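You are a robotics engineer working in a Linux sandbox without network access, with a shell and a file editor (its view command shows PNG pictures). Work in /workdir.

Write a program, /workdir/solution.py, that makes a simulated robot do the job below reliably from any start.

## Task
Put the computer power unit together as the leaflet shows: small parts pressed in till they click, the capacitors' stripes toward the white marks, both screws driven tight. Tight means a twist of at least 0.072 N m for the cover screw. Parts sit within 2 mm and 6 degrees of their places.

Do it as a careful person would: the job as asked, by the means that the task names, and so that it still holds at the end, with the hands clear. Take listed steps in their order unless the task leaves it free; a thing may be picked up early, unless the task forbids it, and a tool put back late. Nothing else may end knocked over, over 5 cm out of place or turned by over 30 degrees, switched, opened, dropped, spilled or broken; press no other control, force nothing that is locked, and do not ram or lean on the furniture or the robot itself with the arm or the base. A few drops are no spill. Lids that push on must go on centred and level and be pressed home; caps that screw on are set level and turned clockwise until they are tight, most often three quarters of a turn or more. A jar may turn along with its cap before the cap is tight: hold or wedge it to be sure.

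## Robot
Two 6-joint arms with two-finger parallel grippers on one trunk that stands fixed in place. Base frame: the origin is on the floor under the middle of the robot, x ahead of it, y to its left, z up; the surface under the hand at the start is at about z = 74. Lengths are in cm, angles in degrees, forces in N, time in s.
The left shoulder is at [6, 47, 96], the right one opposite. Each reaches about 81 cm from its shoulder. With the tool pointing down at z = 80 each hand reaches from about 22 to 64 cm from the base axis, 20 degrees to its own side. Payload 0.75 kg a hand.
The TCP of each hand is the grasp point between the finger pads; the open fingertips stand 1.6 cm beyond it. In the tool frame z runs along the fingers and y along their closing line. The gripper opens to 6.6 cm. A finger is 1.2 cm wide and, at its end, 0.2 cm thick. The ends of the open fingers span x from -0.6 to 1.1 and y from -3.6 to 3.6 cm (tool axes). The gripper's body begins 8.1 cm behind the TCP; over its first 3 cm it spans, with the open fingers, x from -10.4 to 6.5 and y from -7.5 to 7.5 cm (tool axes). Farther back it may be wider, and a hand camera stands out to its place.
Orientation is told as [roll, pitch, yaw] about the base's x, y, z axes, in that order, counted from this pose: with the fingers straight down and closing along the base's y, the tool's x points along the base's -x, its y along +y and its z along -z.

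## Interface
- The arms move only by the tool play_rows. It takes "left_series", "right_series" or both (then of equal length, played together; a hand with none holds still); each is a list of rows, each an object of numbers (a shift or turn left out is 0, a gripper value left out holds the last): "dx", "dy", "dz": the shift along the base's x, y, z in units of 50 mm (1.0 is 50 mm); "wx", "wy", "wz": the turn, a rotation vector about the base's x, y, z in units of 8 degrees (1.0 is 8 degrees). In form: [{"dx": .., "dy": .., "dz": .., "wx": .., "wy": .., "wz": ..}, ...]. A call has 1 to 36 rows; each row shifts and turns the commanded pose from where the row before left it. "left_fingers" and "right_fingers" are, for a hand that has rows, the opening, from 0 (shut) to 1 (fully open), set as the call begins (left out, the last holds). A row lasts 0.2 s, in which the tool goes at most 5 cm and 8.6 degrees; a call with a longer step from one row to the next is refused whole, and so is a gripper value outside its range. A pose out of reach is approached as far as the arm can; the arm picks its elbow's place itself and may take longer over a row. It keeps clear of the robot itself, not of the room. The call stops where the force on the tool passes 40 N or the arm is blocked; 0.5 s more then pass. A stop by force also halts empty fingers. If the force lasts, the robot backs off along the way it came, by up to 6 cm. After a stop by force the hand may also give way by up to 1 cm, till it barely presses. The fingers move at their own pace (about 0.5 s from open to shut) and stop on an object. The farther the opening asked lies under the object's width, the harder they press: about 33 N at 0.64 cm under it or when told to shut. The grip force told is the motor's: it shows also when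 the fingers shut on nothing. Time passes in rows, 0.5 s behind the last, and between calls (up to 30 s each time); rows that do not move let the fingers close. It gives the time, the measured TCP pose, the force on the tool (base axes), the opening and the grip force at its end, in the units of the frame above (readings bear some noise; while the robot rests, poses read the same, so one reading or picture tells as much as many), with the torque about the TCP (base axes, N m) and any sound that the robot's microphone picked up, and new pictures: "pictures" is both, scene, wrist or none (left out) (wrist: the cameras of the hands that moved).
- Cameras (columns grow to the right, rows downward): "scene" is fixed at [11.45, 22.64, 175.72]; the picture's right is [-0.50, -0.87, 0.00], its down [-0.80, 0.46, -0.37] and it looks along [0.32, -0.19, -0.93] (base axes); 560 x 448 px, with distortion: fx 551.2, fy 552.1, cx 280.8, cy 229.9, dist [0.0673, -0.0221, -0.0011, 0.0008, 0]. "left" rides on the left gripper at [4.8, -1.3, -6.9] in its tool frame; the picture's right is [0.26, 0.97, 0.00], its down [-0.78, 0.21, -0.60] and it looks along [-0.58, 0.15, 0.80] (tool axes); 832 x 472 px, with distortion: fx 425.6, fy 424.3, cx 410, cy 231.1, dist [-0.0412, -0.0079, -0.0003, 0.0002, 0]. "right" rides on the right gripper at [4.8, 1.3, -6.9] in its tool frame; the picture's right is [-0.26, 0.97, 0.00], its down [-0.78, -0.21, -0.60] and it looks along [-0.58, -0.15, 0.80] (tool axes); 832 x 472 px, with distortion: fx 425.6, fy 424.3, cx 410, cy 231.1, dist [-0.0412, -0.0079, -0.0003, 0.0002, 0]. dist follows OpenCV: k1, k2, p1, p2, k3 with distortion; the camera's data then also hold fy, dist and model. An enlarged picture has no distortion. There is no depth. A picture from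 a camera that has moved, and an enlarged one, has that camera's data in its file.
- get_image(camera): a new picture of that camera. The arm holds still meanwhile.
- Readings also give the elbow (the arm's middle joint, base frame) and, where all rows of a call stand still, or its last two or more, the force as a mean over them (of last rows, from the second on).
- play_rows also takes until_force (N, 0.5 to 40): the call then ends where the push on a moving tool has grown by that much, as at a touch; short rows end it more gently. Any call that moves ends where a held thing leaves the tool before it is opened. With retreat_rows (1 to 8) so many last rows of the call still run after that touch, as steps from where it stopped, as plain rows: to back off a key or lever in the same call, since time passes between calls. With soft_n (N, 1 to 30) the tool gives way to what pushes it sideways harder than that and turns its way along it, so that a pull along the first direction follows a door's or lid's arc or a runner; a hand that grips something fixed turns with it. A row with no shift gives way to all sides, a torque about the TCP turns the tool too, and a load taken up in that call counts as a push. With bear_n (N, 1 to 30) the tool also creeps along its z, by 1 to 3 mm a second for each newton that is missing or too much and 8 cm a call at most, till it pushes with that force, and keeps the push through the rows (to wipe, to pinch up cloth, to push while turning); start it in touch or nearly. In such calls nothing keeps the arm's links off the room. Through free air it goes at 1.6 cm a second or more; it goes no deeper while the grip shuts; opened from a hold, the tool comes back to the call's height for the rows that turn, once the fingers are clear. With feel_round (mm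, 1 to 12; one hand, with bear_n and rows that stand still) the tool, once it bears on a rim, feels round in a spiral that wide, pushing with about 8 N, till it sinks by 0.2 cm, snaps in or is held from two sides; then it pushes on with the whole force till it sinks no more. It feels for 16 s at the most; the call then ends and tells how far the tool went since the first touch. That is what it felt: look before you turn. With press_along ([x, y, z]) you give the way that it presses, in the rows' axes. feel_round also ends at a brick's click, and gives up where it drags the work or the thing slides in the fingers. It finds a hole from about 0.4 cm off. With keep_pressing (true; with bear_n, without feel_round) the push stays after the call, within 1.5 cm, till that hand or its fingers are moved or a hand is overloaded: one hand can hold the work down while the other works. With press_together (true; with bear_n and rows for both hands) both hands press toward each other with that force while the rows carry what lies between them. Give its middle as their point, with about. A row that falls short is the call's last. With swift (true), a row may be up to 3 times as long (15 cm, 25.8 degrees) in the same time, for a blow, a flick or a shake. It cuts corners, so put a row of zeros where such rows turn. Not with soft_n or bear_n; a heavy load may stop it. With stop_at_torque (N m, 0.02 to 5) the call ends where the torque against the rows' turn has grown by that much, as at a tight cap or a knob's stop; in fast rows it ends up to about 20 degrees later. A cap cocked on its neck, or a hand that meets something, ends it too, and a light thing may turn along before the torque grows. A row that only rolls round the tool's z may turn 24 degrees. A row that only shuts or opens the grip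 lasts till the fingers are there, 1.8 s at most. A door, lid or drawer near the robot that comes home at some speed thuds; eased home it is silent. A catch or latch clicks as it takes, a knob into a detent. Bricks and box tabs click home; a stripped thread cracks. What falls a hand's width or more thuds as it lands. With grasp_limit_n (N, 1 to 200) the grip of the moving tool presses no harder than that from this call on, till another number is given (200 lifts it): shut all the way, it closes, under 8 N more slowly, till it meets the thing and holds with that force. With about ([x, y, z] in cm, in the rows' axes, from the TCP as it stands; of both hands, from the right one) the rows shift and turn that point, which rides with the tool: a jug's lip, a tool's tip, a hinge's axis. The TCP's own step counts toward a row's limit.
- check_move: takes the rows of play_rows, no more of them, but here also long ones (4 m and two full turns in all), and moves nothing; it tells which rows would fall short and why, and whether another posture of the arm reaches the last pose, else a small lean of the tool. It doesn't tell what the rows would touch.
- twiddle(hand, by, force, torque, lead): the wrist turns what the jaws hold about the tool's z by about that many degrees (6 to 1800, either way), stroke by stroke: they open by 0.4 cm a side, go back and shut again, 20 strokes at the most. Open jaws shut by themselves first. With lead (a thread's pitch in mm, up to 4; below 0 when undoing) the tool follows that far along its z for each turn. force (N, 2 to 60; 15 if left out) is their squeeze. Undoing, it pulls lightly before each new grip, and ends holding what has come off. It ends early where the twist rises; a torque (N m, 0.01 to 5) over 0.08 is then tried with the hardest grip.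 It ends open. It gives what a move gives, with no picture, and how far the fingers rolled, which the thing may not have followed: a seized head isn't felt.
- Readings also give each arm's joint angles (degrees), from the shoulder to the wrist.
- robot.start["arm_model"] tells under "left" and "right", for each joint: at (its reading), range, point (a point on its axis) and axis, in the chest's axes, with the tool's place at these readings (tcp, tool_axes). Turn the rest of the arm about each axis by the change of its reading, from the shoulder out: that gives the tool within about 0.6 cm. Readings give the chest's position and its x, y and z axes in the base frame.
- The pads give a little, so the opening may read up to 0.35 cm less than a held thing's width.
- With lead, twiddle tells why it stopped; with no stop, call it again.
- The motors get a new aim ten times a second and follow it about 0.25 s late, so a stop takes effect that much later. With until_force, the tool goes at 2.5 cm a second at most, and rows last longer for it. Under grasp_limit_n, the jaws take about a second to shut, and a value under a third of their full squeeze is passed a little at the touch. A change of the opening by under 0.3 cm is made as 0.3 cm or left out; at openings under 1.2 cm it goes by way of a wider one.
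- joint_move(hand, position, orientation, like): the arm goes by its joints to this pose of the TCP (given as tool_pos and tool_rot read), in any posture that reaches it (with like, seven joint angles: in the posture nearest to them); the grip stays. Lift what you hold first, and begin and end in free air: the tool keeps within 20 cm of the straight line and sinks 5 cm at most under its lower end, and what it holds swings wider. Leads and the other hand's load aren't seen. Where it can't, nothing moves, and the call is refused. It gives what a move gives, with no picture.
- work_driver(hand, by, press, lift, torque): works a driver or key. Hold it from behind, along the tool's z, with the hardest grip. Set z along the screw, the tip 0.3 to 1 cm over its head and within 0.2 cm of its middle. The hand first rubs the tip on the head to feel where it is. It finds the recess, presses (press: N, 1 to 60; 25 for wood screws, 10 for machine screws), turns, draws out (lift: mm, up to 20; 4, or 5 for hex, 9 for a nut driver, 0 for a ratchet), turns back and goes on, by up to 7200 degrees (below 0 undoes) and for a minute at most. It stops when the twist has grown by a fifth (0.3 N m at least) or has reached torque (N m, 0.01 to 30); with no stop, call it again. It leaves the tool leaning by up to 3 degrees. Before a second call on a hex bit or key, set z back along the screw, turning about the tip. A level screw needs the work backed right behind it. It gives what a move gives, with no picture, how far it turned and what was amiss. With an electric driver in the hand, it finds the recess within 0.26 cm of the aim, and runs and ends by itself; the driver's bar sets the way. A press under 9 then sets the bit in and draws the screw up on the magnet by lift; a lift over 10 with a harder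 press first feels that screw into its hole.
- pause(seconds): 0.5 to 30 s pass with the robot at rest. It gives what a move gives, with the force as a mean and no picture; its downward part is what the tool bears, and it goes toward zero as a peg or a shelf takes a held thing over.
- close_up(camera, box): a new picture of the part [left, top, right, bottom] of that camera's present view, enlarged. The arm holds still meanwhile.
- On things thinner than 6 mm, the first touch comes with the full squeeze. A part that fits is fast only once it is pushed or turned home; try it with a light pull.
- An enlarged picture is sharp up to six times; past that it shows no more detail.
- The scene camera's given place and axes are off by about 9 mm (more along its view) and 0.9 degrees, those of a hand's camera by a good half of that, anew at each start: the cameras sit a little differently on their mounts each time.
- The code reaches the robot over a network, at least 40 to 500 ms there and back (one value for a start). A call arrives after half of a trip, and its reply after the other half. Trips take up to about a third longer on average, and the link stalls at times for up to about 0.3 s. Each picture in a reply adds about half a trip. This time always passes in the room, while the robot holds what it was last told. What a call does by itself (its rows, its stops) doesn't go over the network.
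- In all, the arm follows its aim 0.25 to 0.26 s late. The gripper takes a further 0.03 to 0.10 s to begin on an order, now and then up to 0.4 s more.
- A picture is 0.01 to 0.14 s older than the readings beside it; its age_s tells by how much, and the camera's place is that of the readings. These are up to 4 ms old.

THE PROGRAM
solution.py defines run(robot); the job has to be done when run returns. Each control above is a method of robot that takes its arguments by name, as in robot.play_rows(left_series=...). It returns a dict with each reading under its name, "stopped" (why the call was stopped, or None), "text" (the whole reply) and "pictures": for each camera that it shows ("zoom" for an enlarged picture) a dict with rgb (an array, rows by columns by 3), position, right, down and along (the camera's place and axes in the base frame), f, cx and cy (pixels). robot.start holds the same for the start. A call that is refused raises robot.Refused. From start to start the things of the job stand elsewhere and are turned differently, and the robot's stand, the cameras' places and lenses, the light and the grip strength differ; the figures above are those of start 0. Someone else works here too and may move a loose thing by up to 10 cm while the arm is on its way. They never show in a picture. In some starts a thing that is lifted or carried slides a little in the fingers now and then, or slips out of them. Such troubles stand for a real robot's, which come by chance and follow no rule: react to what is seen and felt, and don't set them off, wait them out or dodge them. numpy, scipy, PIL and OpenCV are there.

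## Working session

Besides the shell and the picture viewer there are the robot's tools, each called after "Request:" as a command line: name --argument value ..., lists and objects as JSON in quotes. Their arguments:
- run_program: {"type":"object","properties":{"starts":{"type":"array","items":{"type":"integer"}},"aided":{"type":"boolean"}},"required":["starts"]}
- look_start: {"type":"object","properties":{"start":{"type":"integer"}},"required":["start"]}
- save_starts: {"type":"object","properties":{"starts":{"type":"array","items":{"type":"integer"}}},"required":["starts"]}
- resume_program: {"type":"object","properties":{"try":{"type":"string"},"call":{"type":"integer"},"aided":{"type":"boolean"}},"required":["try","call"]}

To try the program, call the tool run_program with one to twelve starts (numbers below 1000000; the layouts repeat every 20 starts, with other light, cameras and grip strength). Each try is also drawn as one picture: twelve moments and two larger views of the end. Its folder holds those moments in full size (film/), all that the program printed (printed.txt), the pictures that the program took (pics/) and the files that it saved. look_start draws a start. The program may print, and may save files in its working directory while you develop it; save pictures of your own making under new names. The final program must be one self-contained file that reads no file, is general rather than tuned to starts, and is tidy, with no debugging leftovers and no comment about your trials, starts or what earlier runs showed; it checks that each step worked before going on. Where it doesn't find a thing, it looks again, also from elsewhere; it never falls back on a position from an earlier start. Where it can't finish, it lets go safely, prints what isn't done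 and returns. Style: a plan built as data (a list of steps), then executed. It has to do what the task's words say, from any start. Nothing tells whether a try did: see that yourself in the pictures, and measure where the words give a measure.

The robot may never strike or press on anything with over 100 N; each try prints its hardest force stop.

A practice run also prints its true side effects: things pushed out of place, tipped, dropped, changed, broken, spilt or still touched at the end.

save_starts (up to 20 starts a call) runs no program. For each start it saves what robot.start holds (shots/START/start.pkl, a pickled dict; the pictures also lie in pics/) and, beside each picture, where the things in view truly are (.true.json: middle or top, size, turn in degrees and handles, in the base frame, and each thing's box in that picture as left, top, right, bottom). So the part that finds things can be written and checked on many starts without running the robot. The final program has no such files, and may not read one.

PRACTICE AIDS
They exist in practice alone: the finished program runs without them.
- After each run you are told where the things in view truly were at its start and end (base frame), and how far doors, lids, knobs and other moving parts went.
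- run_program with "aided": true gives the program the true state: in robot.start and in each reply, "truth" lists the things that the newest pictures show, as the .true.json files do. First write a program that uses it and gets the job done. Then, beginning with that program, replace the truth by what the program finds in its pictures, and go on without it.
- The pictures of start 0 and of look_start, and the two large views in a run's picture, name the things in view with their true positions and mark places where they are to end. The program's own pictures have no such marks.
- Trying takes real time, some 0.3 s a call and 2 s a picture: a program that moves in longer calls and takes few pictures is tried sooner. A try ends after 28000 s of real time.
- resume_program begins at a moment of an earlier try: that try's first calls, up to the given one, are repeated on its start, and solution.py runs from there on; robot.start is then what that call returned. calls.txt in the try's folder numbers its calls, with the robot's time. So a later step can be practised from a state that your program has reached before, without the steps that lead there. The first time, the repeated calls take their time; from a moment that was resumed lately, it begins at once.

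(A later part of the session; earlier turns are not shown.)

```bash
cd /workdir; cat src/l_screws.py src/m_plan.py
```

```text
# ---------------------------------------------------------------- screws
# The fingertips run a screw down, which takes many turns; the driver then tightens it. Both work
# in clockwise strokes about the screw's axis, with the hand leaning where the screw is far away.

HEADINGS = np.arange(0, 360, 5)
SPINS = np.array([pose(rotation=turn(angle * Z)) for angle in HEADINGS])
COVER_TOP, SHANK, HEAD_TOP, PITCH, FREE_RUN = 7.76, 1.18, 1.56, 0.07, 2300
TUBE_MOUTH, HANDLE_HEIGHT, HANDLE_WIDTH, DRIVER_LEAN = 7.54, 16.3, 3.3, 55
DRIVING_FORCE, TIGHT_TWIST = 10, 0.25
Stroke = namedtuple('Stroke', 'cost first span')


def about(centre, angle, hold):
    """The tool pose that a hold has on an upright axis through centre, at a heading."""
    return pose(centre, turn(angle * Z)) @ hold


def heading_costs(arm, terrain, centre, hold, opening):
    """How awkward a hold is at each of the headings."""
    tools = pose(centre) @ SPINS @ hold
    joints, cost = arm.joints_for(tools), stance_costs(arm, terrain, tools, opening, 1.0)
    with np.errstate(invalid='ignore'):
        jump = np.abs(joints - np.roll(joints, 1, 0)).max(1)
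        return np.where(jump < 20, cost + (jump / 12)**2, np.inf)


def best_stroke(costs, spans, haste):
    """The stroke that best weighs an easy way and an easy start against a long span."""
    strokes = []
    for span in spans:
        total = np.mean([np.roll(costs, k) for k in range(span // 5 + 1)], 0) + 1.5 * costs + haste / span
        strokes.append(Stroke(total.min(), HEADINGS[np.argmin(total)], span))
    return min(strokes)


def swing(arm, centre, hold, start, end, point=None, force=0.0):
    """Turn a hold about an upright axis from one heading to another, bearing down with a point of the hand if told."""
    angles = np.linspace(start, end, int(abs(end - start) / 6) + 2)[1:]
    path = arm.joints_for(np.array([about(centre, angle, hold) for angle in angles]))
    return arm.follow(path, force > 0, np.array([bearing(arm, point, force, joints) for joints in path]) if force else None)


def hole_of(scene, name):
    """The cover's hole that a screw stands in, in the cover's axes."""
    return np.sign(scene.beliefs[name].mean[0, 3] * SCREW_HOLE[0]) * np.array([*SCREW_HOLE, 0])


def reckon_screw(scene, name, turned):
    """Believe a screw to stand in its hole, as deep as that many degrees have taken it."""
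    height = COVER_TOP - SHANK + max(FREE_RUN - turned, 0) / 360 * PITCH
    scene.put(name, 'cover', scene.pose_of('cover') @ pose(hole_of(scene, name) + height * Z), (0.03, 0.03, 0.05, 0.5, 0.5, 0.5))


def finger_hold(lean):
    """The tool pose for pinching a head on the z axis with the fingertips on z = 0, and the point that pinches."""
    rotation, pinch = tool_rotation(0, lean), FINGERTIP + lean / 70 * X
    rise = (0.5 - abs(lean) / 70) * abs(math.sin(math.radians(lean)))
    return pose(rise * Z - rotation @ pinch, rotation), pinch


def run_down(scene, name):
    """Turn a screw in with the fingertips till it is finger-tight; they slip on it from then on."""
    def centre(height):
        return carry(scene.pose_of('cover'), hole_of(scene, name) + (COVER_TOP + height) * Z)

    def offer(arm, terrain, lean):
        stroke = best_stroke(heading_costs(arm, terrain, centre(0.5), finger_hold(lean)[0], 2.2), range(50, 171, 20), 300)
        return stroke.cost + (lean / 30)**2, stroke, arm, lean

    terrains = [(arm, scene.terrain(arm, [name])) for arm in scene.arms.values()]
    offers = [offer(arm, terrain, lean) for arm, terrain in terrains for lean in (0, 15, -15, 25, -25, 35, -35)]
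    cost, (_, first, span), arm, lean = min(offers, key=lambda entry: entry[0])
    if np.isinf(cost):
        raise Trouble(f'no hand can turn the {name}')
    (hold, pinch), turned, misses = finger_hold(lean), 0.0, 0
    travel(scene, arm, about(centre(2.5), first, hold), 2.2)
    while turned < 1.15 * FREE_RUN:
        reckon_screw(scene, name, turned)
        scene.look(arm, scene.outline_of(name, 1.0), not turned)
        trim(arm, about(centre(0.3), first, hold), pinch, 0.08, 0.25)
        lower(arm, about(centre(-0.2), first, hold), pinch, 2)
        arm.set_opening(0.0, 4)
        gained = 0.0
        if 0.6 < arm.opening < 1.0:
            swing(arm, centre(-0.05), hold, first, first - span, pinch, 2.0)
            gained = span + tip_error(arm, about(centre(0), first - span, hold), pinch)[5]
        arm.set_opening(2.2, 3)
        swing(arm, centre(0.6), hold, first - gained, first)
        turned, misses = turned + max(gained - 5, 0), 0 if gained > 20 else misses + 1
        if misses > 5:
            raise Trouble(f'the fingers get no grip on the {name}')
    glide(arm, about(centre(3.0), first, hold))
    reckon_screw(scene, name, turned)
    return True


class Driver(Hold):
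    """The screwdriver, held aslant in the right hand. The left hand's camera watches its tip."""

    def __init__(self, scene, angle):
        """Take the driver from its tube, at a heading that is a given one to within quarter turns, or at any."""
        arm, handle = scene.arms['right'], HANDLE_HEIGHT * Z
        scene.loosen('driver', spread_of(0.2, 0.2, 0.05, 1.5, 1.5, 0))
        if go_and_see(scene, [arm], carry(scene.pose_of('driver'), handle), 24, [Z - Y, Z - X]):
            scene.look(arm, scene.outline_of('driver', 2.0), True, 'driver')
        hold, place = pose(handle, tool_rotation(0, DRIVER_LEAN)) @ pose(-0.2 * X), scene.pose_of('driver')
        costs = heading_costs(arm, scene.terrain(arm), place[:3, 3], hold, 5.0)
        if angle is not None:
            costs += (wrapped(4 * (HEADINGS - angle)) / 8)**2
        self.helper, self.taken_at = scene.arms['left'], HEADINGS[np.argmin(costs)]
        tool = about((0, 0, 0), self.taken_at - heading(place[:3, 0]), hold)
        super().__init__(scene, arm, 'driver', Grasp(tool, handle, tool[:3, 1], HANDLE_WIDTH, HANDLE_WIDTH, 0))
        self.pick()

    def tip(self):
        return self.in_hand()[:3, 3]

    def hold(self):
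        """The tool pose that stands the driver upright on the origin."""
        up = self.in_hand()[:3, 2]
        across = unit(Y - up * up[1])
        rotation = np.array([np.cross(across, up), across, up])
        return pose(-rotation @ self.tip(), rotation)

    def look(self, target, shift, wide=False):
        """Look at the tip and a target under it, allowing that the driver has shifted so much in the hand."""
        scene, arm = self.scene, self.arm
        arm.crept(arm.read, scene.robot.pause(seconds=0.5))
        if not self.grips():
            raise Trouble('the driver has slipped')
        scene.loosen('driver', self.doubt(self.in_hand(), shift) + spread_of(0.03, 0.03, 0.03, 0.1, 0.1, 0.1))
        around = np.vstack([target + corners(*[(-1.5, 1.5)] * 3), scene.pose_of('driver')[:3, 3] + 3 * Z])
        scene.look(self.helper, around, wide, 'driver')

    def watch(self, target):
        """Bring the helper's camera to see the tip over a target from two sides in turn."""
        scene, helper = self.scene, self.helper
        slants = [turn(angle * Z) @ X + rise * Z for angle in range(45, 200, 22) for rise in (0.7, 1.2)]
        choices = sorted((choice for distance in (28, 38) for choice in viewpoints(scene, helper, target, distance, slants)),
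                         key=lambda choice: choice[0])
        ways = [unit((tool @ helper.mount)[:3, 3] - target) for _, _, tool in choices]
        pairs = [(choices[j][0] + choices[k][0] + 40 * max(ways[j] @ ways[k] - 0.8, 0), k, j)
                 for j, k in itertools.combinations(range(len(choices)), 2)]
        scene.loosen('driver', spread_of(0.2, 0.2, 0.2, 0.5, 0.5, 0.1))
        for shift, k in zip((0.7, 0.0), min(pairs, default=())[1:]):
            carry_to(scene, helper, choices[k][2], FULL_OPENING)
            self.look(target, shift, True)

    def seat(self, head, angle):
        """Lower the tip into the recess of the head that head() locates, and press on it."""
        def goal(height):
            return about(head() + height * Z, angle, self.hold())

        for _ in range(6):
            for height in (0.35, 0.15):
                trim(self.arm, goal(height), self.tip(), 0.07, 0.2)
                self.look(head(), 0.03)
            lower(self.arm, goal(-0.45), self.tip())
            self.look(head(), 0.1)
            miss = self.scene.pose_of('driver')[:3, 3] - head()
            if norm(miss[:2]) < 0.15 and miss[2] < 0.05:
                self.arm.follow([self.arm.joints] * 3, True, np.array([bearing(self.arm, self.tip(), DRIVING_FORCE)] * 3))
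                self.look(head(), 0.3)
                return
            glide(self.arm, goal(0.8))
            self.look(head(), 0.15)
        raise Trouble('the driver does not find the recess')

    def twists(self, centre, first, span, force):
        """Turn clockwise in small steps, as far as the arm reaches; yields each heading and the twist read there."""
        hold = self.hold()
        for angle in range(first - 5, first - span - 1, -5):
            if not self.arm.joints_for(about(centre, angle, hold))[2] > UPPER_ARM_BEND + 8:
                return
            swing(self.arm, centre, hold, angle + 5, angle, self.tip(), force)
            yield angle, self.arm.reply['right_moment'][2]

    def stroke(self, head):
        """Drive a screw by one stroke; returns whether it came tight, and how far the hand turned.

        The joints' friction shows in the twist, so the stroke is first made in free air.
        """
        scene, arm = self.scene, self.arm
        costs = heading_costs(arm, scene.terrain(arm), head() + 0.5 * Z, self.hold(), HANDLE_WIDTH)
        cost, first, span = best_stroke(costs, range(30, 131, 10), 400)
        if np.isinf(cost):
            raise Trouble('the driver does not reach the screw')
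        travel(scene, arm, about(head() + 1.5 * Z, first, self.hold()))
        idle = dict(self.twists(head() + 1.5 * Z, first, span, 0.0))
        swing(arm, head() + 1.5 * Z, self.hold(), min(idle, default=first), first)
        self.watch(head())
        self.seat(head, first)
        park(scene, self.helper)
        tight, angle, before = False, first, 0.0
        for angle, twist in self.twists(head() - 0.3 * Z, first, first - min(idle, default=first), DRIVING_FORCE):
            twist -= max(idle[angle], np.median(list(idle.values())))
            tight, before = min(twist, before + 0.1) > TIGHT_TWIST, twist
            if tight:
                break
        arm.follow([arm.joints] * 3, True)
        glide(arm, shifted(arm.tool(), 1.5 * Z))
        return tight, first - angle

    def put_aside(self):
        """Stand the driver in its tube, turned as it was."""
        scene, arm, stand = self.scene, self.arm, np.array([*DRIVER_STAND, 0])

        def goal(height):
            return about(stand + height * Z, self.taken_at, self.hold())

        travel(scene, arm, goal(TUBE_MOUTH + 1.5))
        self.watch(stand + TUBE_MOUTH * Z)
        for _ in range(4):
            trim(arm, goal(TUBE_MOUTH + 0.6), self.tip(), 0.1)
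            lower(arm, goal(TUBE_MOUTH - 0.9), self.tip())
            self.look(stand + TUBE_MOUTH * Z, 0.1)
            miss = scene.pose_of('driver')[:3, 3] - stand
            if norm(miss[:2]) < 0.6 and miss[2] < TUBE_MOUTH - 0.4:
                break
            glide(arm, goal(TUBE_MOUTH + 1.0))
            self.look(stand + TUBE_MOUTH * Z, 0.3)
        else:
            raise Trouble('the driver does not find its tube')
        park(scene, self.helper)
        glide(arm, goal(0.7))
        lower(arm, goal(-0.1), self.tip())
        self.let_go('world')
        glide(arm, shifted(arm.tool(), 4.0 * Z))


def tighten(scene, name):
    """Drive a screw till its twist rises.

    The bit takes the cross only every quarter turn. Where a stroke is shorter than that, the driver
    is taken anew, so that the next stroke goes on where the last one ended.
    """
    angle = None

    def attempt(scene):
        nonlocal angle
        driver = scene.hold or Driver(scene, angle)
        for _ in range(4):
            tight, span = driver.stroke(lambda: carry(scene.pose_of(name), HEAD_TOP * Z))
            if tight or span < 100:
                break
        angle = driver.taken_at + span - 10
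        return tight

    persist(scene, attempt)
# ---------------------------------------------------------------- the plan


def spun(position, count):
    """Seats at one position, turned in so many even steps."""
    return [pose(position, turn(360 * k / count * Z)) for k in range(count)]


SCREWS = ['screw 1', 'screw 2']
SCREW_SEATS = [seat for sign in (1, -1) for seat in spun((sign * SCREW_HOLE[0], sign * SCREW_HOLE[1], COVER_TOP - 0.72), 24)]
SCREW_FITTING = Fitting('cover', SCREW_SEATS, [(0, 0, 1.12), (0, 0, 1.0)], 0.22, 0, None, False)
BOARD_GATES = [(0, -0.5, 8.6), (0, -0.5, 6.2), (0, 0.1, 4.8), (0, 0.1, 2.5), (0, 0, 1.35)]

PLAN = [
    ('look the bench over', get_bearings),
    ('have the screws within reach', persist, free_up, SCREWS),
    ('set the supply board on its pegs', persist, install, 'board',
     Fitting('case', spun(BOARD_SEAT, 1), BOARD_GATES, 0, 15, None, False)),
    ('press in the fuse', persist, install, 'fuse',
     Fitting('board', spun((*FUSE_CLIPS, 1.07), 1), [(0, 0, 1.05)], 0, 42, (0, 0, 0.31), True)),
    ('press in the choke', persist, install, 'choke',
     Fitting('board', spun((*CHOKE_SOCKET, 0.08), 2), [(0, 0, 0.95)], 0, 54, (0, 0, 3.31), True)),
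    ('press in the control card', persist, install, 'card',
     Fitting('board', spun((*CARD_SLOT, 0.15), 1), [(0, 0, 1.0)], 0, 42, (0, 0, 4.63), True)),
    ('press in the first capacitor', persist, install, 'capacitor 1',
     Fitting('board', spun((*RINGS[1], 0.08), 1), [(0, 0, 0.87)], 0, 42, (0, 0, 4.0), True)),
    ('press in the second capacitor', persist, install, 'capacitor 2',
     Fitting('board', spun((*RINGS[0], 0.08), 1), [(0, 0, 0.87)], 0, 42, (0, 0, 4.0), True)),
    ('slide in the fan', persist, install, 'fan',
     Fitting('case', spun((*FAN_SLOT, 0.25), 1), [(0, 0.45, 8.7), (0, 0.05, 5.3)], 1.4, 20, (0, 0, 8.02), False)),
    ('have the screws within reach still', persist, free_up, SCREWS),
    ('put on the cover', persist, install, 'cover',
     Fitting('case', spun(COVER_SEAT, 2), [(0, 0, 8.3), (0, 0, 1.2)], 0, 10, None, False)),
    ('set the first screw in its hole', persist, install, 'screw 1', SCREW_FITTING),
    ('run the first screw down', persist, run_down, 'screw 1'),
    ('set the second screw in its hole', persist, install, 'screw 2', SCREW_FITTING),
    ('run the second screw down', persist, run_down, 'screw 2'),
    ('drive the first screw tight', tighten, 'screw 1'),
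    ('drive the second screw tight', tighten, 'screw 2'),
    ('put the driver back', persist, hands_empty),
]


def leave(scene):
    """Get the hands empty and clear of the work."""
    for step, argument in [(persist, hands_empty)] + [(park, arm) for arm in scene.arms.values()]:
        try:
            step(scene, argument)
        except (Trouble, scene.robot.Refused) as trouble:
            print(f'The hands are not clear: {trouble}.')


def carry_out(scene, steps):
    for number, (title, step, *arguments) in enumerate(steps):
        try:
            step(scene, *arguments)
        except (Trouble, scene.robot.Refused) as trouble:
            print(f'Could not {title}: {trouble}.')
            print('Not done:', '; '.join(step[0] for step in steps[number:]) + '.')
            break
        print(f'Done: {title}.')
    for doubt in scene.doubts:
        print(f'Unsure: {doubt}.')
    leave(scene)


def run(robot):
    carry_out(Scene(robot), PLAN)
```

```bash
cd /workdir; cat src/j_moving.py src/i_grasp.py
```

```text
# ---------------------------------------------------------------- moving

PARKED = pose((28, 48, 110), tool_rotation(0))


def for_side(tool, side):
    """A pose of the left hand in the base frame, mirrored where it is for the right one."""
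    mirror = np.diag([1, SIDES[side], 1, 1])
    return mirror @ tool @ mirror


def swing_high(arm, tool):
    """Go to a pose in the base frame that lies high over the table, before anything is known."""
    raised = arm.kinematics.backward(shifted(arm.reading, max(0.0, 106 - arm.reading[2, 3]) * Z))
    raised = raised if np.isfinite(raised).all() else arm.joints - (0, 10, 0, 0, 0, 0)
    if not arm.follow([*arch(arm.joints, raised, 0), *arch(raised, arm.kinematics.backward(for_side(tool, arm.side)), 3)]):
        raise Trouble(f'the {arm.side} arm cannot move freely')


def carry_to(scene, arm, goal, opening=None):
    """Take a hand, and what it holds, to a pose by a way that is clear."""
    outline, hold = hand_outline(arm.opening), scene.hold
    if opening is not None:
        outline = np.vstack([outline, hand_outline(opening)[:2 * len(FINGER)]])
    if hold and hold.arm is arm:
        mesh = MESHES[kind_of(hold.name)]
        points = carry(hold.in_hand(), surface_points(mesh, int(45 * mesh.radius))[0])
        outline = np.vstack([outline, np.c_[points, np.ones(len(points))]])
    path = way_to(arm, goal, scene.terrain(arm), outline)
    if path is None:
        raise Trouble(f'the {arm.side} hand finds no clear way')
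    fingers = {} if opening is None else {arm.side + '_fingers': min(opening / FULL_OPENING, 1.0)}
    stretching = np.flatnonzero(np.diff([joints[2] < 50 for joints in path], prepend=arm.joints[2] < 50))
    for leg in np.split(path, stretching[:1]):
        if len(leg) and not arm.follow(list(leg), **fingers):
            raise Trouble(f'the {arm.side} hand was stopped on its way')


def park(scene, arm):
    if norm(gap(arm.reading, for_side(PARKED, arm.side))[:3]) > 8:
        carry_to(scene, arm, arm.ends()[0] @ for_side(PARKED, arm.side))


def travel(scene, arm, goal, opening=None):
    """Take a hand to a pose once the other hand has left the bench."""
    for other in scene.arms.values():
        if other is not arm:
            park(scene, other)
    carry_to(scene, arm, goal, opening)


def tip_error(arm, goal, point):
    """The step that is left to the goal, for a point given in the tool's axes."""
    return gap(arm.tool() @ pose(point), goal @ pose(point))


def glide(arm, goal, pace=0.5):
    """Move the hand straight to a pose nearby; tells whether nothing stopped it."""
    return arm.follow(straight(arm, arm.tool(), goal, pace))


def inch(arm, step, point, shoulder, rows=1, **options):
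    """Make a small step with the wrist, which is finest, and with the shoulder if told; the other joints stay stuck."""
    used, weights = [1, 3, 4, 5][not shoulder:], np.array([1, 1, 1 if shoulder else 0.1, 0.02, 0.02, 0.05])
    effect, change = lever(arm.tool()[:3, :3] @ point) @ arm.jacobian(), np.zeros(6)
    change[used] = np.linalg.lstsq(effect[:, used] * weights[:, None], step * weights, rcond=None)[0]
    return arm.follow([arm.joints + change * (k + 1) / rows for k in range(rows)], fine=True, **options)


def lower(arm, goal, point, rows=4):
    """Let a point of the hand down to a goal that it may touch something on the way to."""
    return inch(arm, tip_error(arm, goal, point), point, True, rows, touching=True)


def trim(arm, goal, point, tolerance, height=0.25):
    """Bring a point of the hand to its goal, within a tolerance sideways and another in height."""
    for _ in range(10):
        error = tip_error(arm, goal, point)
        if norm(error[:2]) > 0.6 or abs(error[2]) > 1.5 or norm(error[3:]) > 2.0:
            glide(arm, goal)
        elif norm(error[:2]) > tolerance or abs(error[2]) > height:
            inch(arm, 0.85 * error, point, abs(error[2]) > height, 1 + int(abs(error[2]) / 0.3))
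        else:
            break


def bearing(arm, point, force, joints=None):
    """The lead of the joints that makes a point of the hand push down with a force."""
    effect = lever(arm.tool(joints)[:3, :3] @ point) @ arm.jacobian(joints)
    return -np.degrees(effect[2]) * force / 100 / STIFFNESS


def press(arm, point, most):
    """Push down with a point of the hand, harder and harder, till a snap is heard.

    The robot stops a push at 40 N, so the hardest ones are short.
    """
    clicks, resting = arm.clicks, arm.joints + arm.lead
    for force in (5, 10, 15, 20, 25, 30, 42, 54):
        if force > most or arm.clicks > clicks:
            break
        pushing = resting + bearing(arm, point, force)
        arm.play([pushing] * 3 if force <= 30 else [resting] * 3 + [pushing] * 2 + [resting])
    arm.play([resting] * 2)


# ---------------------------------------------------------------- looking round

OVERVIEWS = [pose((25, 20, 113), tool_rotation(-15, -10)), pose((30, 16, 112), tool_rotation(-5, -5))]
SURVEY_SPOTS = {'left': [(7, 30), (-8, 28), (10, 8), (-9, 6)], 'right': [(-9, -6), (10, -8), (9, -30), (-7, -22)]}
PARTS = ['board', 'cover', 'fan', 'capacitor 1', 'capacitor 2', 'choke', 'card', 'fuse', 'screw 1', 'screw 2']
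VIEW_ROTATIONS = np.array([tool_rotation(yaw, lean, roll) for yaw in range(-180, 180, 20)
                           for lean in (-36, -24, -12, 0, 12, 24, 36) for roll in (-15, 0, 15)])
NUDGED = spread_of(0.06, 0.06, 0.03, 0.7, 0.7, 1.5)


def poses_with(point, target):
    """Tool poses of many rotations that bring a point of the hand to a target."""
    tools = np.tile(np.eye(4), (len(VIEW_ROTATIONS), 1, 1))
    tools[:, :3, :3], tools[:, :3, 3] = VIEW_ROTATIONS, target - VIEW_ROTATIONS @ point
    return tools


def viewpoints(scene, arm, target, distance, slants):
    """For each slant, the handiest poses from which a hand's camera sees a point from about that way."""
    terrain, ray = scene.terrain(arm), unit(FINGERTIP - arm.mount[:3, 3])
    tools = poses_with(arm.mount[:3, 3] + distance * ray, target)
    joints = arm.joints_for(tools)
    cost = strain(joints) + 0.004 * np.abs(joints - arm.joints).sum(1)
    fine = np.flatnonzero(np.isfinite(cost))
    fine = fine[(terrain.clearance(tools[fine], hand_outline(FULL_OPENING), 3) > 0)
                & (terrain.forearm_clearance(arm, joints[fine]) > 0)]
    tools = tools[fine]
    cost = cost[fine] + 12 * ~scene.terrain(arm, ['driver']).in_sight((tools @ arm.mount)[:, :3, 3], target)
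    choices = []
    for slant in slants:
        total = cost + (np.degrees(np.arccos(np.clip(-tools[:, :3, :3] @ ray @ unit(slant), -1, 1))) / 18)**2
        choices += [(total[k], arm, tools[k]) for k in np.argsort(total)[:4]]
    return choices


def go_and_see(scene, arms, target, distance, slants=(Z,)):
    """Bring the handiest of these hands to where it sees a point; returns that arm, or None."""
    choices = [choice for arm in arms for choice in viewpoints(scene, arm, np.asarray(target, float), distance, slants)]
    for _, arm, tool in sorted(choices, key=lambda choice: choice[0]):
        if arm.may_reach(arm.joints_for(tool)):
            travel(scene, arm, tool, FULL_OPENING)
            return arm
    return None


def take_stock(scene, arm, fit):
    """Forget the loose parts that a wide view shows to be gone, and look in it for those that are missing."""
    if not scene.registered(fit):
        return
    for name in PARTS:
        share, count = fit.support(name)
        if count > 25 and share < 0.3 and scene.beliefs[name].parent == 'world':
            scene.forget(name)
    given_up = set()
    for name in PARTS:
        if name not in scene.beliefs and kind_of(name) not in given_up and not spot_part(scene, arm, fit.views[0], name):
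            given_up.add(kind_of(name))


def look_down(scene, arms, spot, distance=27, slant=Z):
    arm = go_and_see(scene, arms, spot, distance, [slant])
    if arm:
        take_stock(scene, arm, scene.look(arm))
    return arm


def get_bearings(scene):
    """Calibrate each hand's camera high over the bench, find the bench with it, and look the bench over."""
    swing_high(scene.arms['right'], PARKED)
    for arm in scene.arms.values():
        for tool in OVERVIEWS:
            swing_high(arm, tool)
            try:
                fit = scene.register(arm, scene.calibrate_camera(arm))
                break
            except Trouble:
                if tool is OVERVIEWS[-1]:
                    raise
        take_stock(scene, arm, fit)
        for spot in SURVEY_SPOTS[arm.side]:
            look_down(scene, [arm], (*spot, 0))
        park(scene, arm)


def top_of(scene, name):
    """The middle of a part's top, where it is or was last seen."""
    place, mesh = scene.pose_of(name) if name in scene.beliefs else scene.last_seen[name], MESHES[kind_of(name)]
    return np.r_[carry(place, mesh.middle)[:2], carry(place, mesh.points)[:, 2].max() - 0.3]


def find(scene, name):
    """Make sure from above that a part is where it was; if it or a tall part has gone, search the bench."""
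    def lost():
        return sorted({name, *TALL_PARTS} - set(scene.beliefs))

    near = top_of(scene, name) if name in scene.beliefs or name in scene.last_seen else np.zeros(3)
    near[2] = near[2] * (name in scene.beliefs)
    arm = look_down(scene, scene.arms.values(), near)
    if arm and name in scene.beliefs and norm(top_of(scene, name) - near) < 1 and not is_big(kind_of(name)):
        with contextlib.suppress(Trouble):
            see_resting(scene, arm, name, False)
    spots = sorted(corners((-10, 1, 12), range(-32, 33, 13), [0]), key=lambda spot: norm(spot - near))
    for slant, spot in itertools.product((Z, Z + 0.5 * Y), spots):
        if not lost():
            return
        look_down(scene, scene.arms.values(), spot, 25, slant)
    if lost():
        raise Trouble(f'the {lost()[0]} is not to be found')


def see_resting(scene, arm, name, wide=True):
    """Look at a part that lies free, and make sure that it is still there."""
    scene.loosen(name, NUDGED)
    fit = scene.look(arm, scene.outline_of(name, 2.0), wide, name)
    if fit.support(name)[0] < 0.5:
        scene.lose_track(name)
        raise Trouble(f'the {name} is not where it was')
    return fit


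def examine(scene, name):
    """Look at the marked face of a fan or capacitor, to tell which way round it is."""
    face = scene.pose_of(name)[:3, 1 if name == 'fan' else 2]
    slants = [Z] if abs(face[2]) > 0.7 else [Z + face, Z - face]
    for distance in (15, 19, 23):
        arm = go_and_see(scene, scene.arms.values(), top_of(scene, name), distance + MESHES[kind_of(name)].radius, slants)
        views = see_resting(scene, arm, name).views if arm else None
        place = facing_shown(scene, views[-1], name) if arm else None
        if place is not None:
            scene.put(name, scene.beliefs[name].parent, place, (0.08, 0.08, 0.08, 2, 2, 2))
            scene.adopt(arm, scene.fit(arm, views).refine(5, 4))
            return
    raise Trouble(f'no picture shows which way round the {name} is')
# ---------------------------------------------------------------- choosing grasps

# The fingers close on point along one of the axes, or turned from it by one of the skews about the way up.
# Their tips go one of the depths past it, with the pads off centre by one of the slides, and they lean
# about the closing line by up to lean. They need a span between them, and end up a width apart.
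Grip = namedtuple('Grip', 'point axes width depths lean slides up skews', defaults=((0.0,), Z, (0,)))
Grasp = namedtuple('Grasp', 'tool point axis width span cost')
Move = namedtuple('Move', 'arm grasp target final')

BESIDE_STRIPE = [turn(angle * Z) @ Y for angle in (0, -15, 15, -30, 30, -45, 45)]
GRIPS = {
    'board': [Grip((-0.09, -0.64, 2.9), [X], 2.92, (0.7,), 45)],
    'fuse': [Grip((0, 0, 0), [turn(angle * Y) @ X for angle in (0, -10, 10, -20, 20)], 0.62, (0.45, 0.2), 30)],
    'choke': [Grip((0, 0, 1.95), [X], 2.66, (0.5, 0.25, 0.1), 45), Grip((0, 0, 2.75), [Y], 1.1, (1.05, 0.75, 0.5), 30)],
    'card': [Grip((0, 0, 3.7), [X], 0.52, (0.7, 0.14), 45)],
    'capacitor': [Grip((0, 0, 3.0), BESIDE_STRIPE, 2.14, (0.6, 0.35), 45)],
    'fan': [Grip((0, 0, 7.5), [Y], 2.52, (0.5, 0.25), 45)],
    'cover': [Grip((0, 0, 8.7), [X], 4.25, (0.65, 0.45), 37.5)],
    'screw': [Grip((0, 0, 1.33), [X], 0.9, (0.3, 0.2), 0, (0.0, -0.3, 0.3))],
}
PAD_MIDDLE, FINGER_END, LEAST_PLAY = 0.3, 1.6, 0.35
FINGERTIP = np.array([PAD_MIDDLE, 0, FINGER_END])
STEEPEST_LEAN, RESTAGING, CRAMPED = 60, 2.5, 5.0
COVER_SEAT = (0, 0, 0.7)


def is_upright(place):
    return place[2, 2] > 0.9


def grips_on(kind, place, rough):
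    """The grips on a part. One that lies can also be taken across and along, or roughly across."""
    grips, mesh, up = GRIPS[kind], MESHES[kind], place[2, :3]
    if is_upright(place):
        return grips
    across, along = unit(np.cross(up, Z)), unit(Z - up * up[2])
    top = grips[0]._replace(axes=[across], width=np.ptp(mesh.points @ across), lean=STEEPEST_LEAN, up=up)
    if not rough:
        return [*grips, top, top._replace(point=mesh.middle, axes=[along], width=np.ptp(mesh.points @ along))]
    points = [top.point] + [(0, 0, 2.0), (0, 0, 0.9)] * (kind == 'capacitor')
    rolled = [turn(angle * along) @ across for angle in range(-21, 22, 7)]
    return [top._replace(point=point, axes=rolled, depths=(0.35, 0.2, 0.05), skews=range(-40, 41, 8)) for point in points]


def grasps_of(kind, place, rough=False):
    """Poses of the tool in a part's own axes."""
    grasps = []
    for grip in grips_on(kind, place, rough):
        leans = np.arange(-grip.lean, grip.lean + 1, 7.5)
        for axis, lean, sign, skew in itertools.product(grip.axes, leans, (1, -1), grip.skews):
            side, along = sign * axis, turn(lean * axis) @ unit(axis * (axis @ grip.up) - grip.up)
            rotation = turn(skew * grip.up) @ np.c_[np.cross(side, along), side, along]
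            span = grip.width + MESHES[kind].radius * abs(skew) / 72
            for (rank, depth), slide in itertools.product(enumerate(grip.depths), grip.slides):
                tool = pose(grip.point - rotation @ (FINGERTIP + (slide, 0, -depth)), rotation)
                cost = 0.3 * rank + abs(slide) + (skew / 20)**2
                grasps.append(Grasp(tool, np.array(grip.point), side, grip.width, span, cost))
    return grasps


def grasp_costs(arm, terrain, places, grasps, lift):
    """How awkward each grasp is for a part at each of these places; infinite where it cannot be."""
    tools = places[:, None] @ np.array([grasp.tool for grasp in grasps])
    leans = np.degrees(np.arccos(np.clip(-tools[..., 2, 2], -1, 1)))
    cost = (leans / 45)**4 + (leans / 60)**2 + (tools[..., 2, 1] / 0.4)**2
    cost[(leans > STEEPEST_LEAN + 5) | (np.abs(tools[..., 2, 1]) > 0.4)] = np.inf
    for tool in arm.failed_poses:
        cost[(np.abs(tools - tool)[..., :3].max((-1, -2)) < 0.1) & (np.abs(tools - tool)[..., 3].max(-1) < 1.5)] += 3
    spans = np.array([grasp.span for grasp in grasps]) + np.zeros(cost.shape)
    for span in np.unique(spans):
        rows, columns = np.nonzero(np.isfinite(cost) & (spans == span))
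        for first in range(0, len(rows), 2000):
            mine = rows[first:first + 2000], columns[first:first + 2000]
            cost[mine] += stance_costs(arm, terrain, tools[mine], min(span + 2 * LEAST_PLAY, FULL_OPENING), lift)
    return cost


def stance_costs(arm, terrain, tools, opening, lift):
    """How awkward and how cramped each of a stack of tool poses is, to be held and to be lifted from."""
    joints = arm.joints_for(tools)
    cost = 0.5 * (strain(joints) + strain(arm.joints_for(tools + lift * np.outer(np.r_[Z, 0], (0, 0, 0, 1)))))
    outline = hand_outline(opening)
    fine = np.flatnonzero(np.isfinite(cost))
    cost[fine[terrain.forearm_clearance(arm, joints[fine]) < 0]] = np.inf
    cramped = np.flatnonzero(np.isfinite(cost))
    for extra, penalty in ((2, 0.3), (1, 1.0), (0, 4.0), (-1, np.inf)):
        raised = outline - np.outer(outline[:, 3] == 0, (0, 0, 0.8 * (MARGINS[max(extra, 0)] - MARGINS[0]), 0))
        cramped = cramped[terrain.clearance(tools[cramped], raised, extra) < 0]
        cost[cramped] += penalty
    return cost


def staging_places(kind, terrain, place):
    """Poses in which a part can be set down on free stretches of the bench: as it rests now, or stood up."""
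    rests = [lying(kind, place[:3, :3])] * (not is_upright(place)) + [rest for rest in LOOSE[kind][1] if is_upright(rest)]
    free = cv2.distanceTransform(np.uint8(np.abs(terrain.heights) < 0.05), cv2.DIST_L2, 3) * terrain.CELL
    free, places = np.minimum(cv2.blur(free, (5, 5)), 4.5), []
    points = surface_points(MESHES[kind], 60)[0]
    while True:
        _, room, _, (column, row) = cv2.minMaxLoc(free)
        if room < 1.8:
            return np.array(places).reshape(-1, 4, 4)
        cv2.circle(free, (column, row), 55, 0, -1)
        spot = (*(terrain.CORNER + terrain.CELL * np.array([row, column])), 0)
        for place in [pose(spot, turn(yaw * Z)) @ rest for rest in rests for yaw in range(0, 360, 20)]:
            if terrain.grown[(2, *terrain.cells(carry(place, points)))].max() < 0.8 * MARGINS[2] + 0.05:
                places.append(place)


def costs_for_both(scene, places, grasps, lift=3.0, **changes):
    """The costs of grasps for the left arm and, in further columns, for the right one."""
    return np.hstack([grasp_costs(arm, scene.terrain(arm, **changes), places, grasps, lift) for arm in scene.arms.values()])


def cheapest_move(scene, here, grasps, targets, ways, finals):
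    """The cheapest of some ways, by target and grasp, that keeps the arm off the robot's body; None if there is none."""
    for _ in range(150):
        row, column = np.unravel_index(np.argmin(ways), ways.shape)
        arm, grasp = list(scene.arms.values())[column // len(grasps)], grasps[column % len(grasps)]
        if np.isinf(ways[row, column]):
            break
        if not arm.may_reach(arm.joints_for(here @ grasp.tool)):
            ways[:, column] = np.inf
        elif not arm.may_reach(arm.joints_for(targets[row] @ grasp.tool)):
            ways[row, column] = np.inf
        else:
            return Move(arm, grasp, targets[row], row < finals)
    return None


def plan_move(scene, name, goals, lift):
    """The first move on the cheapest way of a part to one of its goals, set down in between where need be."""
    def onward(place):
        return 0 if is_upright(place) or kind in ('screw', 'card') else np.inf

    kind, here = kind_of(name), scene.pose_of(name)
    grasps = grasps_of(kind, here)
    taking = np.tile([grasp.cost for grasp in grasps], len(SIDES))
    start = costs_for_both(scene, here[None], grasps)[0] + taking
    ends = costs_for_both(scene, goals, grasps, lift, without=[name], added=[(MESHES[kind], goals[0])])
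    targets, ways = goals, start + ends + onward(here)
    if start.min() > CRAMPED and not is_upright(here):
        return None
    if ways.min() > start.min() + ends.min() + RESTAGING:
        places = staging_places(kind, scene.terrain(scene.arms['left'], [name]), here)
        stops = costs_for_both(scene, places, grasps, without=[name])
        stops += 0.01 * np.linalg.norm(places[:, :3, 3] - here[:3, 3], axis=1)[:, None]
        again = stops + taking + RESTAGING
        rest = direct = (again + ends.min(0)).min(1) + [onward(place) for place in places]
        for _ in range(2):
            rest = np.minimum(direct, (again + (stops + rest[:, None]).min(0, initial=np.inf)).min(1))
        targets, ways = np.vstack([goals, places]), np.vstack([ways, start + stops + rest[:, None]])
    return cheapest_move(scene, here, grasps, targets, ways, len(goals))


def plan_fetch(scene, name):
    """The easiest way just to take a part up, if there is one."""
    here = scene.pose_of(name)
    grasps = grasps_of(kind_of(name), here) + grasps_of(kind_of(name), here, True)
    ways = costs_for_both(scene, here[None], grasps) + np.tile([grasp.cost for grasp in grasps], len(SIDES))
    return cheapest_move(scene, here, grasps, [here], ways, 0)


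def handiness(scene, name, places):
    """For each place, the cost of the easiest square grasp on a part there once the unit is shut."""
    shut = [(MESHES['cover'], scene.pose_of('case') @ pose(COVER_SEAT))]
    gone = [name, 'board', 'fan', 'cover']
    return np.array([costs_for_both(scene, place[None], grasps_of(kind_of(name), place), without=gone, added=shut).min()
                     for place in places])
```

```bash
cd /workdir; cat src/e_arm.py src/g_scene.py
```

```text
# ---------------------------------------------------------------- arms

SIDES = {'left': 1, 'right': -1}
FULL_OPENING = 6.6
ROW_SHIFT, ROW_TURN = 5.0, 8.0
FRICTION_BAND = np.array([0.2, 0.58, 0.24, 0.06, 0.05, 0.15])
ROCKING = np.array([0, 0, 0, 0, 0, 1.2])
GRAVITY_SAG = np.array([0.0, -1.4, -0.2, 0.0, 0.0, 0.0])
STIFFNESS = np.array([0.75, 4.6, 4.0, 0.33, 0.65, 0.18])
WANDER = np.array([0.05, 0.05, 0.05, 0.2, 0.2, 0.2])


class Trouble(Exception):
    """A step went wrong; the text tells how."""


def camera_pose(picture):
    axes = np.c_[picture['right'], picture['down'], picture['along']]
    return pose(picture['position'], Rotation.from_matrix(axes).as_matrix())


def as_row(step):
    return dict(zip(('dx', 'dy', 'dz', 'wx', 'wy', 'wz'), (step / np.repeat([ROW_SHIFT, ROW_TURN], 3)).tolist()))


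def rows_between(start, end):
    step = gap(start, end)
    count = int(max(norm(step[:3]) / ROW_SHIFT, norm(step[3:]) / ROW_TURN) / 0.95) + 1
    return [as_row(step / count)] * count


class Motors:
    """Drives an arm by its joint readings.

    A joint moves only once its command is ahead of it by its friction band. That
    lead is tracked, and is added to each move in the way that the joint has to go.
    """

    def __init__(self, robot, side):
        self.robot, self.side = robot, side
        self.kinematics = Kinematics((6.0, 47.0 * SIDES[side], 96.0), -SIDES[side])
        self.lead, self.push, self.clicks = np.zeros(6), np.zeros(6), 0
        self.read(robot.start)

    def read(self, reply):
        side = self.side
        rotation = Rotation.from_euler('xyz', reply[side + '_tool_rot'], degrees=True).as_matrix() @ DOWN
        self.reply = reply
        self.locate(pose(reply[side + '_tool_pos'], rotation))
        self.opening = reply[side + '_gripper_width']
        self.force = np.array(reply.get(side + '_mean force', reply[side + '_force']))
        self.clicks += 'snap' in reply['text'] or 'click' in reply['text']

    def locate(self, reading):
        self.reading, self.joints = reading, self.kinematics.backward(reading)

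    def crept(self, note, news):
        """Note where the arm is after it has stood still: its joints creep towards the command meanwhile."""
        command = self.joints + self.lead
        note(news)
        self.lead = command - self.joints

    def leverage(self, joints):
        """How much each joint is loaded, against a hand that is 50 cm out."""
        return np.array([1, norm((self.kinematics.forward(joints)[:3, 3] - self.kinematics.shoulder)[:2]) / 50, 1, 1, 1, 1])

    def rows(self, commands):
        tools = [self.kinematics.forward(q + GRAVITY_SAG * self.leverage(q)) for q in [self.joints + self.lead, *commands]]
        return [row for start, end in zip(tools, tools[1:]) for row in rows_between(start, end)]

    def play(self, commands, fine=False, **options):
        """Lead the command through these joint angles; tells whether every row was played.

        The robot ignores steps under about a millimetre, so fine moves rock the hand a little as they go.
        """
        if not np.isfinite(commands).all():
            raise Trouble(f'the {self.side} hand cannot reach that far')
        if fine:
            commands = [q + ROCKING * (-1)**k for k, q in enumerate(commands + commands[-1:])] + commands[-1:]
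        rows = self.rows(commands)
        for first in range(0, len(rows), 36):
            self.read(self.robot.play_rows(**{self.side + '_series': rows[first:first + 36]}, **options))
            if self.reply['stopped'] or 'out of reach' in self.reply['text']:
                self.lead, self.push = np.zeros(6), np.zeros(6)
                return False
        self.lead = commands[-1] - self.joints
        return True

    def follow(self, path, touching=False, pushes=None, **options):
        """Move along these joint angles, with a further lead for each if it is to push; tells whether every row was played."""
        band = FRICTION_BAND * self.leverage(path[-1])
        lead, way, commands = self.lead - self.push, np.zeros(6), []
        last = turned = self.joints
        for joints in path:
            now = np.where(np.abs(joints - last) > 0.03, np.sign(joints - last), 0)
            turned = np.where(now * way < 0, last, turned)
            way, last = np.where(now, now, way), np.where(now, joints, last)
            lead = np.where(now, now * np.maximum(band, now * lead), lead)
            commands.append(joints + lead)
        pushes = np.zeros((len(commands), 6)) if pushes is None else pushes
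        commands, self.push = list(commands + pushes), pushes[-1]
        if not self.play(commands + commands[-1:], **options):
            return False
        if not touching:
            self.lead = np.where((self.joints - turned) * way > 0.1, way * band, self.lead)
        return True

    def set_opening(self, width, wait=3):
        fingers = {self.side + '_fingers': float(np.clip(width / FULL_OPENING, 0, 1))}
        self.play([self.joints + self.lead] * wait, **fingers)

    def gape(self):
        """The true gap between the fingers; the reading is less while they squeeze."""
        return self.opening + 0.15 * (self.reply[self.side + '_finger_force'] > 15)

    def may_reach(self, joints):
        """Whether the robot finds this posture clear of its own body."""
        tools = [self.kinematics.forward(q) for q in np.linspace(self.joints, joints, 8)]
        rows = [as_row(gap(start, end)) for start, end in zip(tools, tools[1:])]
        return "robot's body" not in self.robot.check_move(**{self.side + '_series': rows})['text']


class Arm(Motors):
    """An arm in the world's axes. A Kalman filter learns, from each look, where the hand truly is.

    Its state holds four errors of six numbers each: of the robot's stand, of the
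    joint readings, of the hand on the wrist, and a small rest that wanders as the arm moves.
    """

    def __init__(self, robot, side):
        self.errors, self.stand = np.zeros(24), np.eye(4)
        self.doubt = spread_of(1.5, 1.5, 1, 0.4, 0.4, 2, *[2.0] * 6, *[0.12] * 3, *[0.7] * 3, *WANDER)
        self.reading, self.failed_poses = None, []
        super().__init__(robot, side)
        self.mount = self.told_mount = inverse(self.reading) @ camera_pose(robot.start['pictures'][side])

    def locate(self, reading):
        before = self.reading
        super().locate(reading)
        if before is not None:
            kept = math.exp(-norm(gap(before, self.reading) / np.repeat([8.0, 25.0], 3)))
            fade = np.r_[np.ones(18), np.full(6, kept)]
            self.errors *= fade
            self.doubt *= np.outer(fade, fade)
            self.doubt[18:, 18:] += (1 - kept**2) * spread_of(*WANDER)

    def ends(self):
        stand, _, hand, wander = self.errors.reshape(4, 6)
        return nudged(np.eye(4), stand) @ self.stand, nudged(np.eye(4), hand + wander)

    def tool(self, joints=None):
        stand, hand = self.ends()
        return stand @ self.kinematics.forward((self.joints if joints is None else joints) + self.errors[6:12]) @ hand

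    def joints_for(self, tools):
        stand, hand = self.ends()
        return self.kinematics.backward(inverse(stand) @ tools @ inverse(hand)) - self.errors[6:12]

    def jacobian(self, joints=None):
        joints = self.joints if joints is None else joints
        return both(self.ends()[0]) @ self.kinematics.jacobian(joints + self.errors[6:12])

    def spine(self):
        """Points along the hand and the forearm."""
        tool, points, _ = self.kinematics.chain(self.joints + self.errors[6:12])
        return carry(self.ends()[0], np.linspace([tool[:3, 3], points[3]], points[[3, 2]], 4).reshape(-1, 3))

    def sensitivity(self):
        tool = self.tool()
        return np.hstack([lever(tool[:3, 3]), self.jacobian(), both(tool), both(tool)])

    def belief(self):
        rows = self.sensitivity()
        return Belief(self.side, 'world', self.tool(), rows @ self.doubt @ rows.T)

    def learn(self, belief):
        """Take over what a fit made of this arm's own belief."""
        rows, before = self.sensitivity(), self.belief().spread
        gain = self.doubt @ rows.T @ np.linalg.inv(before)
        for _ in range(3):
            self.errors += gain @ gap(self.tool(), belief.mean)
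        self.doubt -= gain @ (before - belief.spread) @ gain.T
# ---------------------------------------------------------------- what is where

MESHES = {name: Mesh(solids) for name, solids in dict(
    bench=bench_solids(), case=case_solids(), board=board_solids(), fuse=fuse_solids(), choke=choke_solids(),
    card=card_solids(), capacitor=capacitor_solids(), fan=fan_solids(), cover=cover_solids(), screw=screw_solids(),
    driver=driver_solids(), finger=finger_solids(), finger2=mirrored(finger_solids()), knuckle=knuckle_solids(),
    knuckle2=mirrored(knuckle_solids())).items()}
LEAFLET = Mesh([solid for k in range(26) for solid in box((17 + 0.5 * k, 40), (-34, 34), (-1.2, k), 'white')])
TRUNK = Mesh(box((-5, 17.2), (-62, 62), (70, 83.5), 'black'))
UNSEEN = Mesh(box((-15, 15), (-38, 42), (0, 9.3), 'black'))
ELBOW_ROOM = Mesh(post(0, 0, 8.0, (-8, 8), 'black'))
BENCH_HEIGHT = 75.2
TALL_PARTS = {'board', 'fan', 'cover'}

# Where the kit's holders keep their parts, and how closely.
HELD_READY = {
    'case': (pose((1, 0, 0)), (0.06, 0.06, 0.01, 0.05, 0.05, 0.5)),
    'board': (pose((6, 17.1, 1.36)), (0.1, 0.1, 0.03, 0.3, 0.3, 1)),
    'fuse': (pose((-11.5, 17, 1.1)), (0.03, 0.05, 0.03, 1, 0.1, 1)),
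    'card': (pose((-11.5, 26.5, 0.3)), (0.08, 0.05, 0.03, 1, 3, 2)),
    'driver': (pose((*DRIVER_STAND, 0)), (0.3, 0.3, 0.1, 3, 3, 0.1)),
}
LEAST_DOUBT = spread_of(0.01, 0.01, 0.01, 0.1, 0.1, 0.1)


def kind_of(name):
    return name.split()[0]


def finger_bodies(frame, opening, blind):
    return [Body(MESHES[name + suffix], frame, pose(sign * opening / 2 * Y), blind or name == 'knuckle')
            for name in ('finger', 'knuckle') for suffix, sign in (('', 1), ('2', -1))]


def locate_bench(views):
    """The pose of the work board in the base frame: the oblong that covers the most brown."""
    xs, ys = np.arange(-10, 110, 0.5), np.arange(-70, 80, 0.5)
    ground = np.stack(np.broadcast_arrays(xs[:, None], ys, BENCH_HEIGHT), -1)
    votes = np.zeros(ground.shape[:2], np.float32)
    for view in views:
        lit, hues = view.tones[..., 0] > 3.45, view.tones[..., 1:]
        hues = hues - np.median(hues[lit & (hues[..., 0] < np.median(hues[lit][:, 0]))], 0)
        brown = np.square((hues - (0.42, 0.04)) / (0.13, 0.05)).sum(-1) < 2.4
        pixels = view.project({'base': np.eye(4)}, ground)
        votes += look_up(np.float32(brown - 0.5 * (lit & (hues[..., 0] < 0.2))), pixels) * view.holds(pixels)
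    around = corners(*[np.arange(-45, 45.1, 0.5)] * 2, [0]).reshape(181, 181, 3)
    best = []
    for yaw in range(-12, 13, 2):
        outside = (np.abs(around @ turn(yaw * Z)[:, :2]) - (15, 38)).max(-1)
        shape = np.float32(2.0 * (outside < 0) - (outside < 4))
        _, score, _, (column, row) = cv2.minMaxLoc(cv2.filter2D(votes, -1, shape, borderType=cv2.BORDER_CONSTANT))
        best.append((score, xs[row], ys[column], yaw))
    _, x, y, yaw = max(best)
    return pose((x, y, BENCH_HEIGHT), turn(yaw * Z))


class Scene:
    """Beliefs about the parts, kept true by the pictures of the hand cameras."""

    def __init__(self, robot):
        self.robot = robot
        self.arms = {side: Arm(robot, side) for side in SIDES}
        self.beliefs = {name: Belief(name, 'world', place, spread_of(*doubt)) for name, (place, doubt) in HELD_READY.items()}
        self.last_seen, self.doubts, self.hold = {}, [], None

    def pose_of(self, name):
        if name in self.beliefs:
            return self.pose_of(self.beliefs[name].parent) @ self.beliefs[name].mean
        return self.arms[name].tool() if name in self.arms else np.eye(4)

    def poses(self):
        return {name: self.pose_of(name) for name in ['world', *self.arms, *self.beliefs]}

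    def bodies(self, without=()):
        return [Body(MESHES['bench'], 'world')] + [
            Body(MESHES[kind_of(name)], name) for name in self.beliefs if name not in without]

    def put(self, name, parent, place, doubt):
        """Believe that a part lies at this place in the world and from now on rides on parent."""
        self.beliefs[name] = Belief(name, parent, inverse(self.pose_of(parent)) @ place, spread_of(*doubt))

    def forget(self, name):
        self.last_seen[name] = self.pose_of(name)
        del self.beliefs[name]

    def lose_track(self, name):
        """Forget a part that lay loose on the bench, so that it is searched for."""
        if kind_of(name) in LOOSE and self.beliefs[name].parent == 'world' and (
                name not in HELD_READY or norm(gap(self.pose_of(name), HELD_READY[name][0])[:3]) > 1):
            self.forget(name)

    def loosen(self, name, spread):
        """Allow that a part has shifted since it was last seen."""
        self.beliefs[name] = self.beliefs[name]._replace(spread=self.beliefs[name].spread + spread)

    def terrain(self, arm, without=(), added=()):
        held = [name for name, belief in self.beliefs.items() if belief.parent in self.arms]
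        things = [(body.mesh, self.pose_of(body.frame)) for body in self.bodies([*held, *without])]
        things += [(LEAFLET, np.eye(4)), (TRUNK, arm.ends()[0])] + [(UNSEEN, np.eye(4))] * bool(TALL_PARTS - set(self.beliefs))
        other = self.arms.get(self.beliefs['driver'].parent, arm)
        if other is not arm and 'driver' not in without:
            things += [(ELBOW_ROOM, pose(point)) for point in other.spine()]
        return Terrain([*things, *added])

    def view(self, arm, around=None):
        """A new picture from a hand's camera, enlarged to take in some points if they are given."""
        if around is None:
            picture = self.robot.get_image(camera=arm.side)['pictures'][arm.side]
        else:
            picture = self.robot.close_up(camera=arm.side, box=self.zoom_box(arm, around))['pictures']['zoom']
        arm.crept(arm.locate, camera_pose(picture) @ inverse(arm.told_mount))
        fingers = [body for hand in self.arms.values() for body in finger_bodies(hand.side, hand.gape(), True)]
        return View(picture, arm.side, arm.mount, fingers)

    def zoom_box(self, arm, points):
        wide = self.robot.start['pictures'][arm.side]
        size = np.array(wide['rgb'].shape[1::-1])
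        local = carry(inverse(arm.tool() @ arm.mount), points)
        pixels = wide['f'] * local[:, :2] / np.maximum(local[:, 2:], 2.0) + (wide['cx'], wide['cy'])
        low, high = np.clip(pixels.min(0), 0, size), np.clip(pixels.max(0), 0, size)
        half = size / 2 * np.clip(((high - low) / size).max(), 0.25, 1.0)
        middle = np.clip((low + high) / 2, half, size - half)
        return [int(value) for value in (*(middle - half), *(middle + half))]

    def fit(self, arm, views):
        return Fit(views, self.bodies(), self.poses(), [arm.belief(), *self.beliefs.values()])

    def adopt(self, arm, fit):
        arm.learn(fit.belief(arm.side))
        for name, old in self.beliefs.items():
            new = fit.belief(name, old.parent)
            self.beliefs[name] = new._replace(spread=new.spread + LEAST_DOUBT * (np.diag(new.spread) < 0.98 * np.diag(old.spread)))

    def look(self, arm, around=None, wide=True, focus=None):
        """Bring the beliefs in line with new pictures: a wide one, and one enlarged around some points."""
        views = [self.view(arm)] if wide else []
        if around is not None:
            views.append(self.view(arm, around))
        fit, doubt = self.fit(arm, views), arm.belief().spread
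        if np.trace(doubt[:3, :3]) > 0.3**2:
            fit.search(arm.side, doubt, (8, 4))
        fit.refine(10, 6, 4)
        if not self.registered(fit):
            fit = self.fit(arm, views).search(arm.side, 9 * doubt, (8, 4)).refine(10, 6, 4)
        if focus and fit.support(focus)[0] < 0.55:
            axes = both(fit.poses[self.beliefs[focus].parent])
            slack = 16 * axes @ self.beliefs[focus].spread @ axes.T
            again = Fit(views, fit.bodies, fit.poses, fit.beliefs).search(focus, slack, (12, 6)).refine(8, 5, 4)
            fit = max(fit, again, key=lambda candidate: candidate.support(focus)[0])
        if self.registered(fit):
            self.adopt(arm, fit)
        return fit

    @staticmethod
    def registered(fit):
        share, count = fit.support('world', *fit.riders('case'))
        return share > 0.5 or count < 40

    def outline_of(self, name, margin=0.0, place=None):
        """The corners of a box around a part."""
        points = MESHES[kind_of(name)].points
        return carry(self.pose_of(name) if place is None else place, corners(*zip(points.min(0) - margin, points.max(0) + margin)))

    def calibrate_camera(self, arm):
        """Find where a camera sits on its hand from how the fingers show; returns a view with open fingers."""
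        views = []
        for opening in (1.2, 2.6, 4.4, FULL_OPENING):
            arm.set_opening(opening)
            picture = self.robot.get_image(camera=arm.side)['pictures'][arm.side]
            views.append(View(picture, 'camera', np.eye(4), finger_bodies('hand', arm.opening, False)))
        belief = Belief('camera', 'hand', arm.mount, spread_of(0.5, 0.5, 0.5, 0.5, 0.5, 0.5))
        fit = Fit(views, [], {'hand': np.eye(4), 'camera': arm.mount}, [belief])
        fit.search('camera', belief.spread, (12, 6)).refine(20, 10, 6, 4)
        if fit.support()[0] < 0.6:
            raise Trouble(f'the {arm.side} camera does not show its fingers clearly')
        arm.mount = fit.poses['camera']
        return picture

    def register(self, arm, picture):
        """Find the work board in an arm's first picture, and with it the arm's place in the world."""
        own = View(picture, 'base', arm.reading @ arm.mount)
        fixed = self.robot.get_image(camera='scene')['pictures']['scene']
        fixed = View(fixed, 'base', camera_pose(fixed))
        stands = [other.ends()[0] for other in self.arms.values() if other.errors.any()]
        stands += [inverse(locate_bench(views)) for views in ([own], [own, fixed], [fixed])]
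        view, tries = View(picture, arm.side, arm.mount, finger_bodies(arm.side, arm.opening, True)), []
        for arm.stand in stands:
            fit = self.fit(arm, [view]).search(arm.side, arm.belief().spread, (16, 8, 4)).refine(12, 8, 5, 4)
            tries.append((fit.support()[0] * (fit.support()[1] > 150), arm.stand, fit))
            if tries[-1][0] > 0.7:
                break
        support, arm.stand, fit = max(tries, key=lambda entry: entry[0])
        if support < 0.58:
            raise Trouble(f'the {arm.side} camera does not show the work board')
        self.adopt(arm, fit)
        return fit
```

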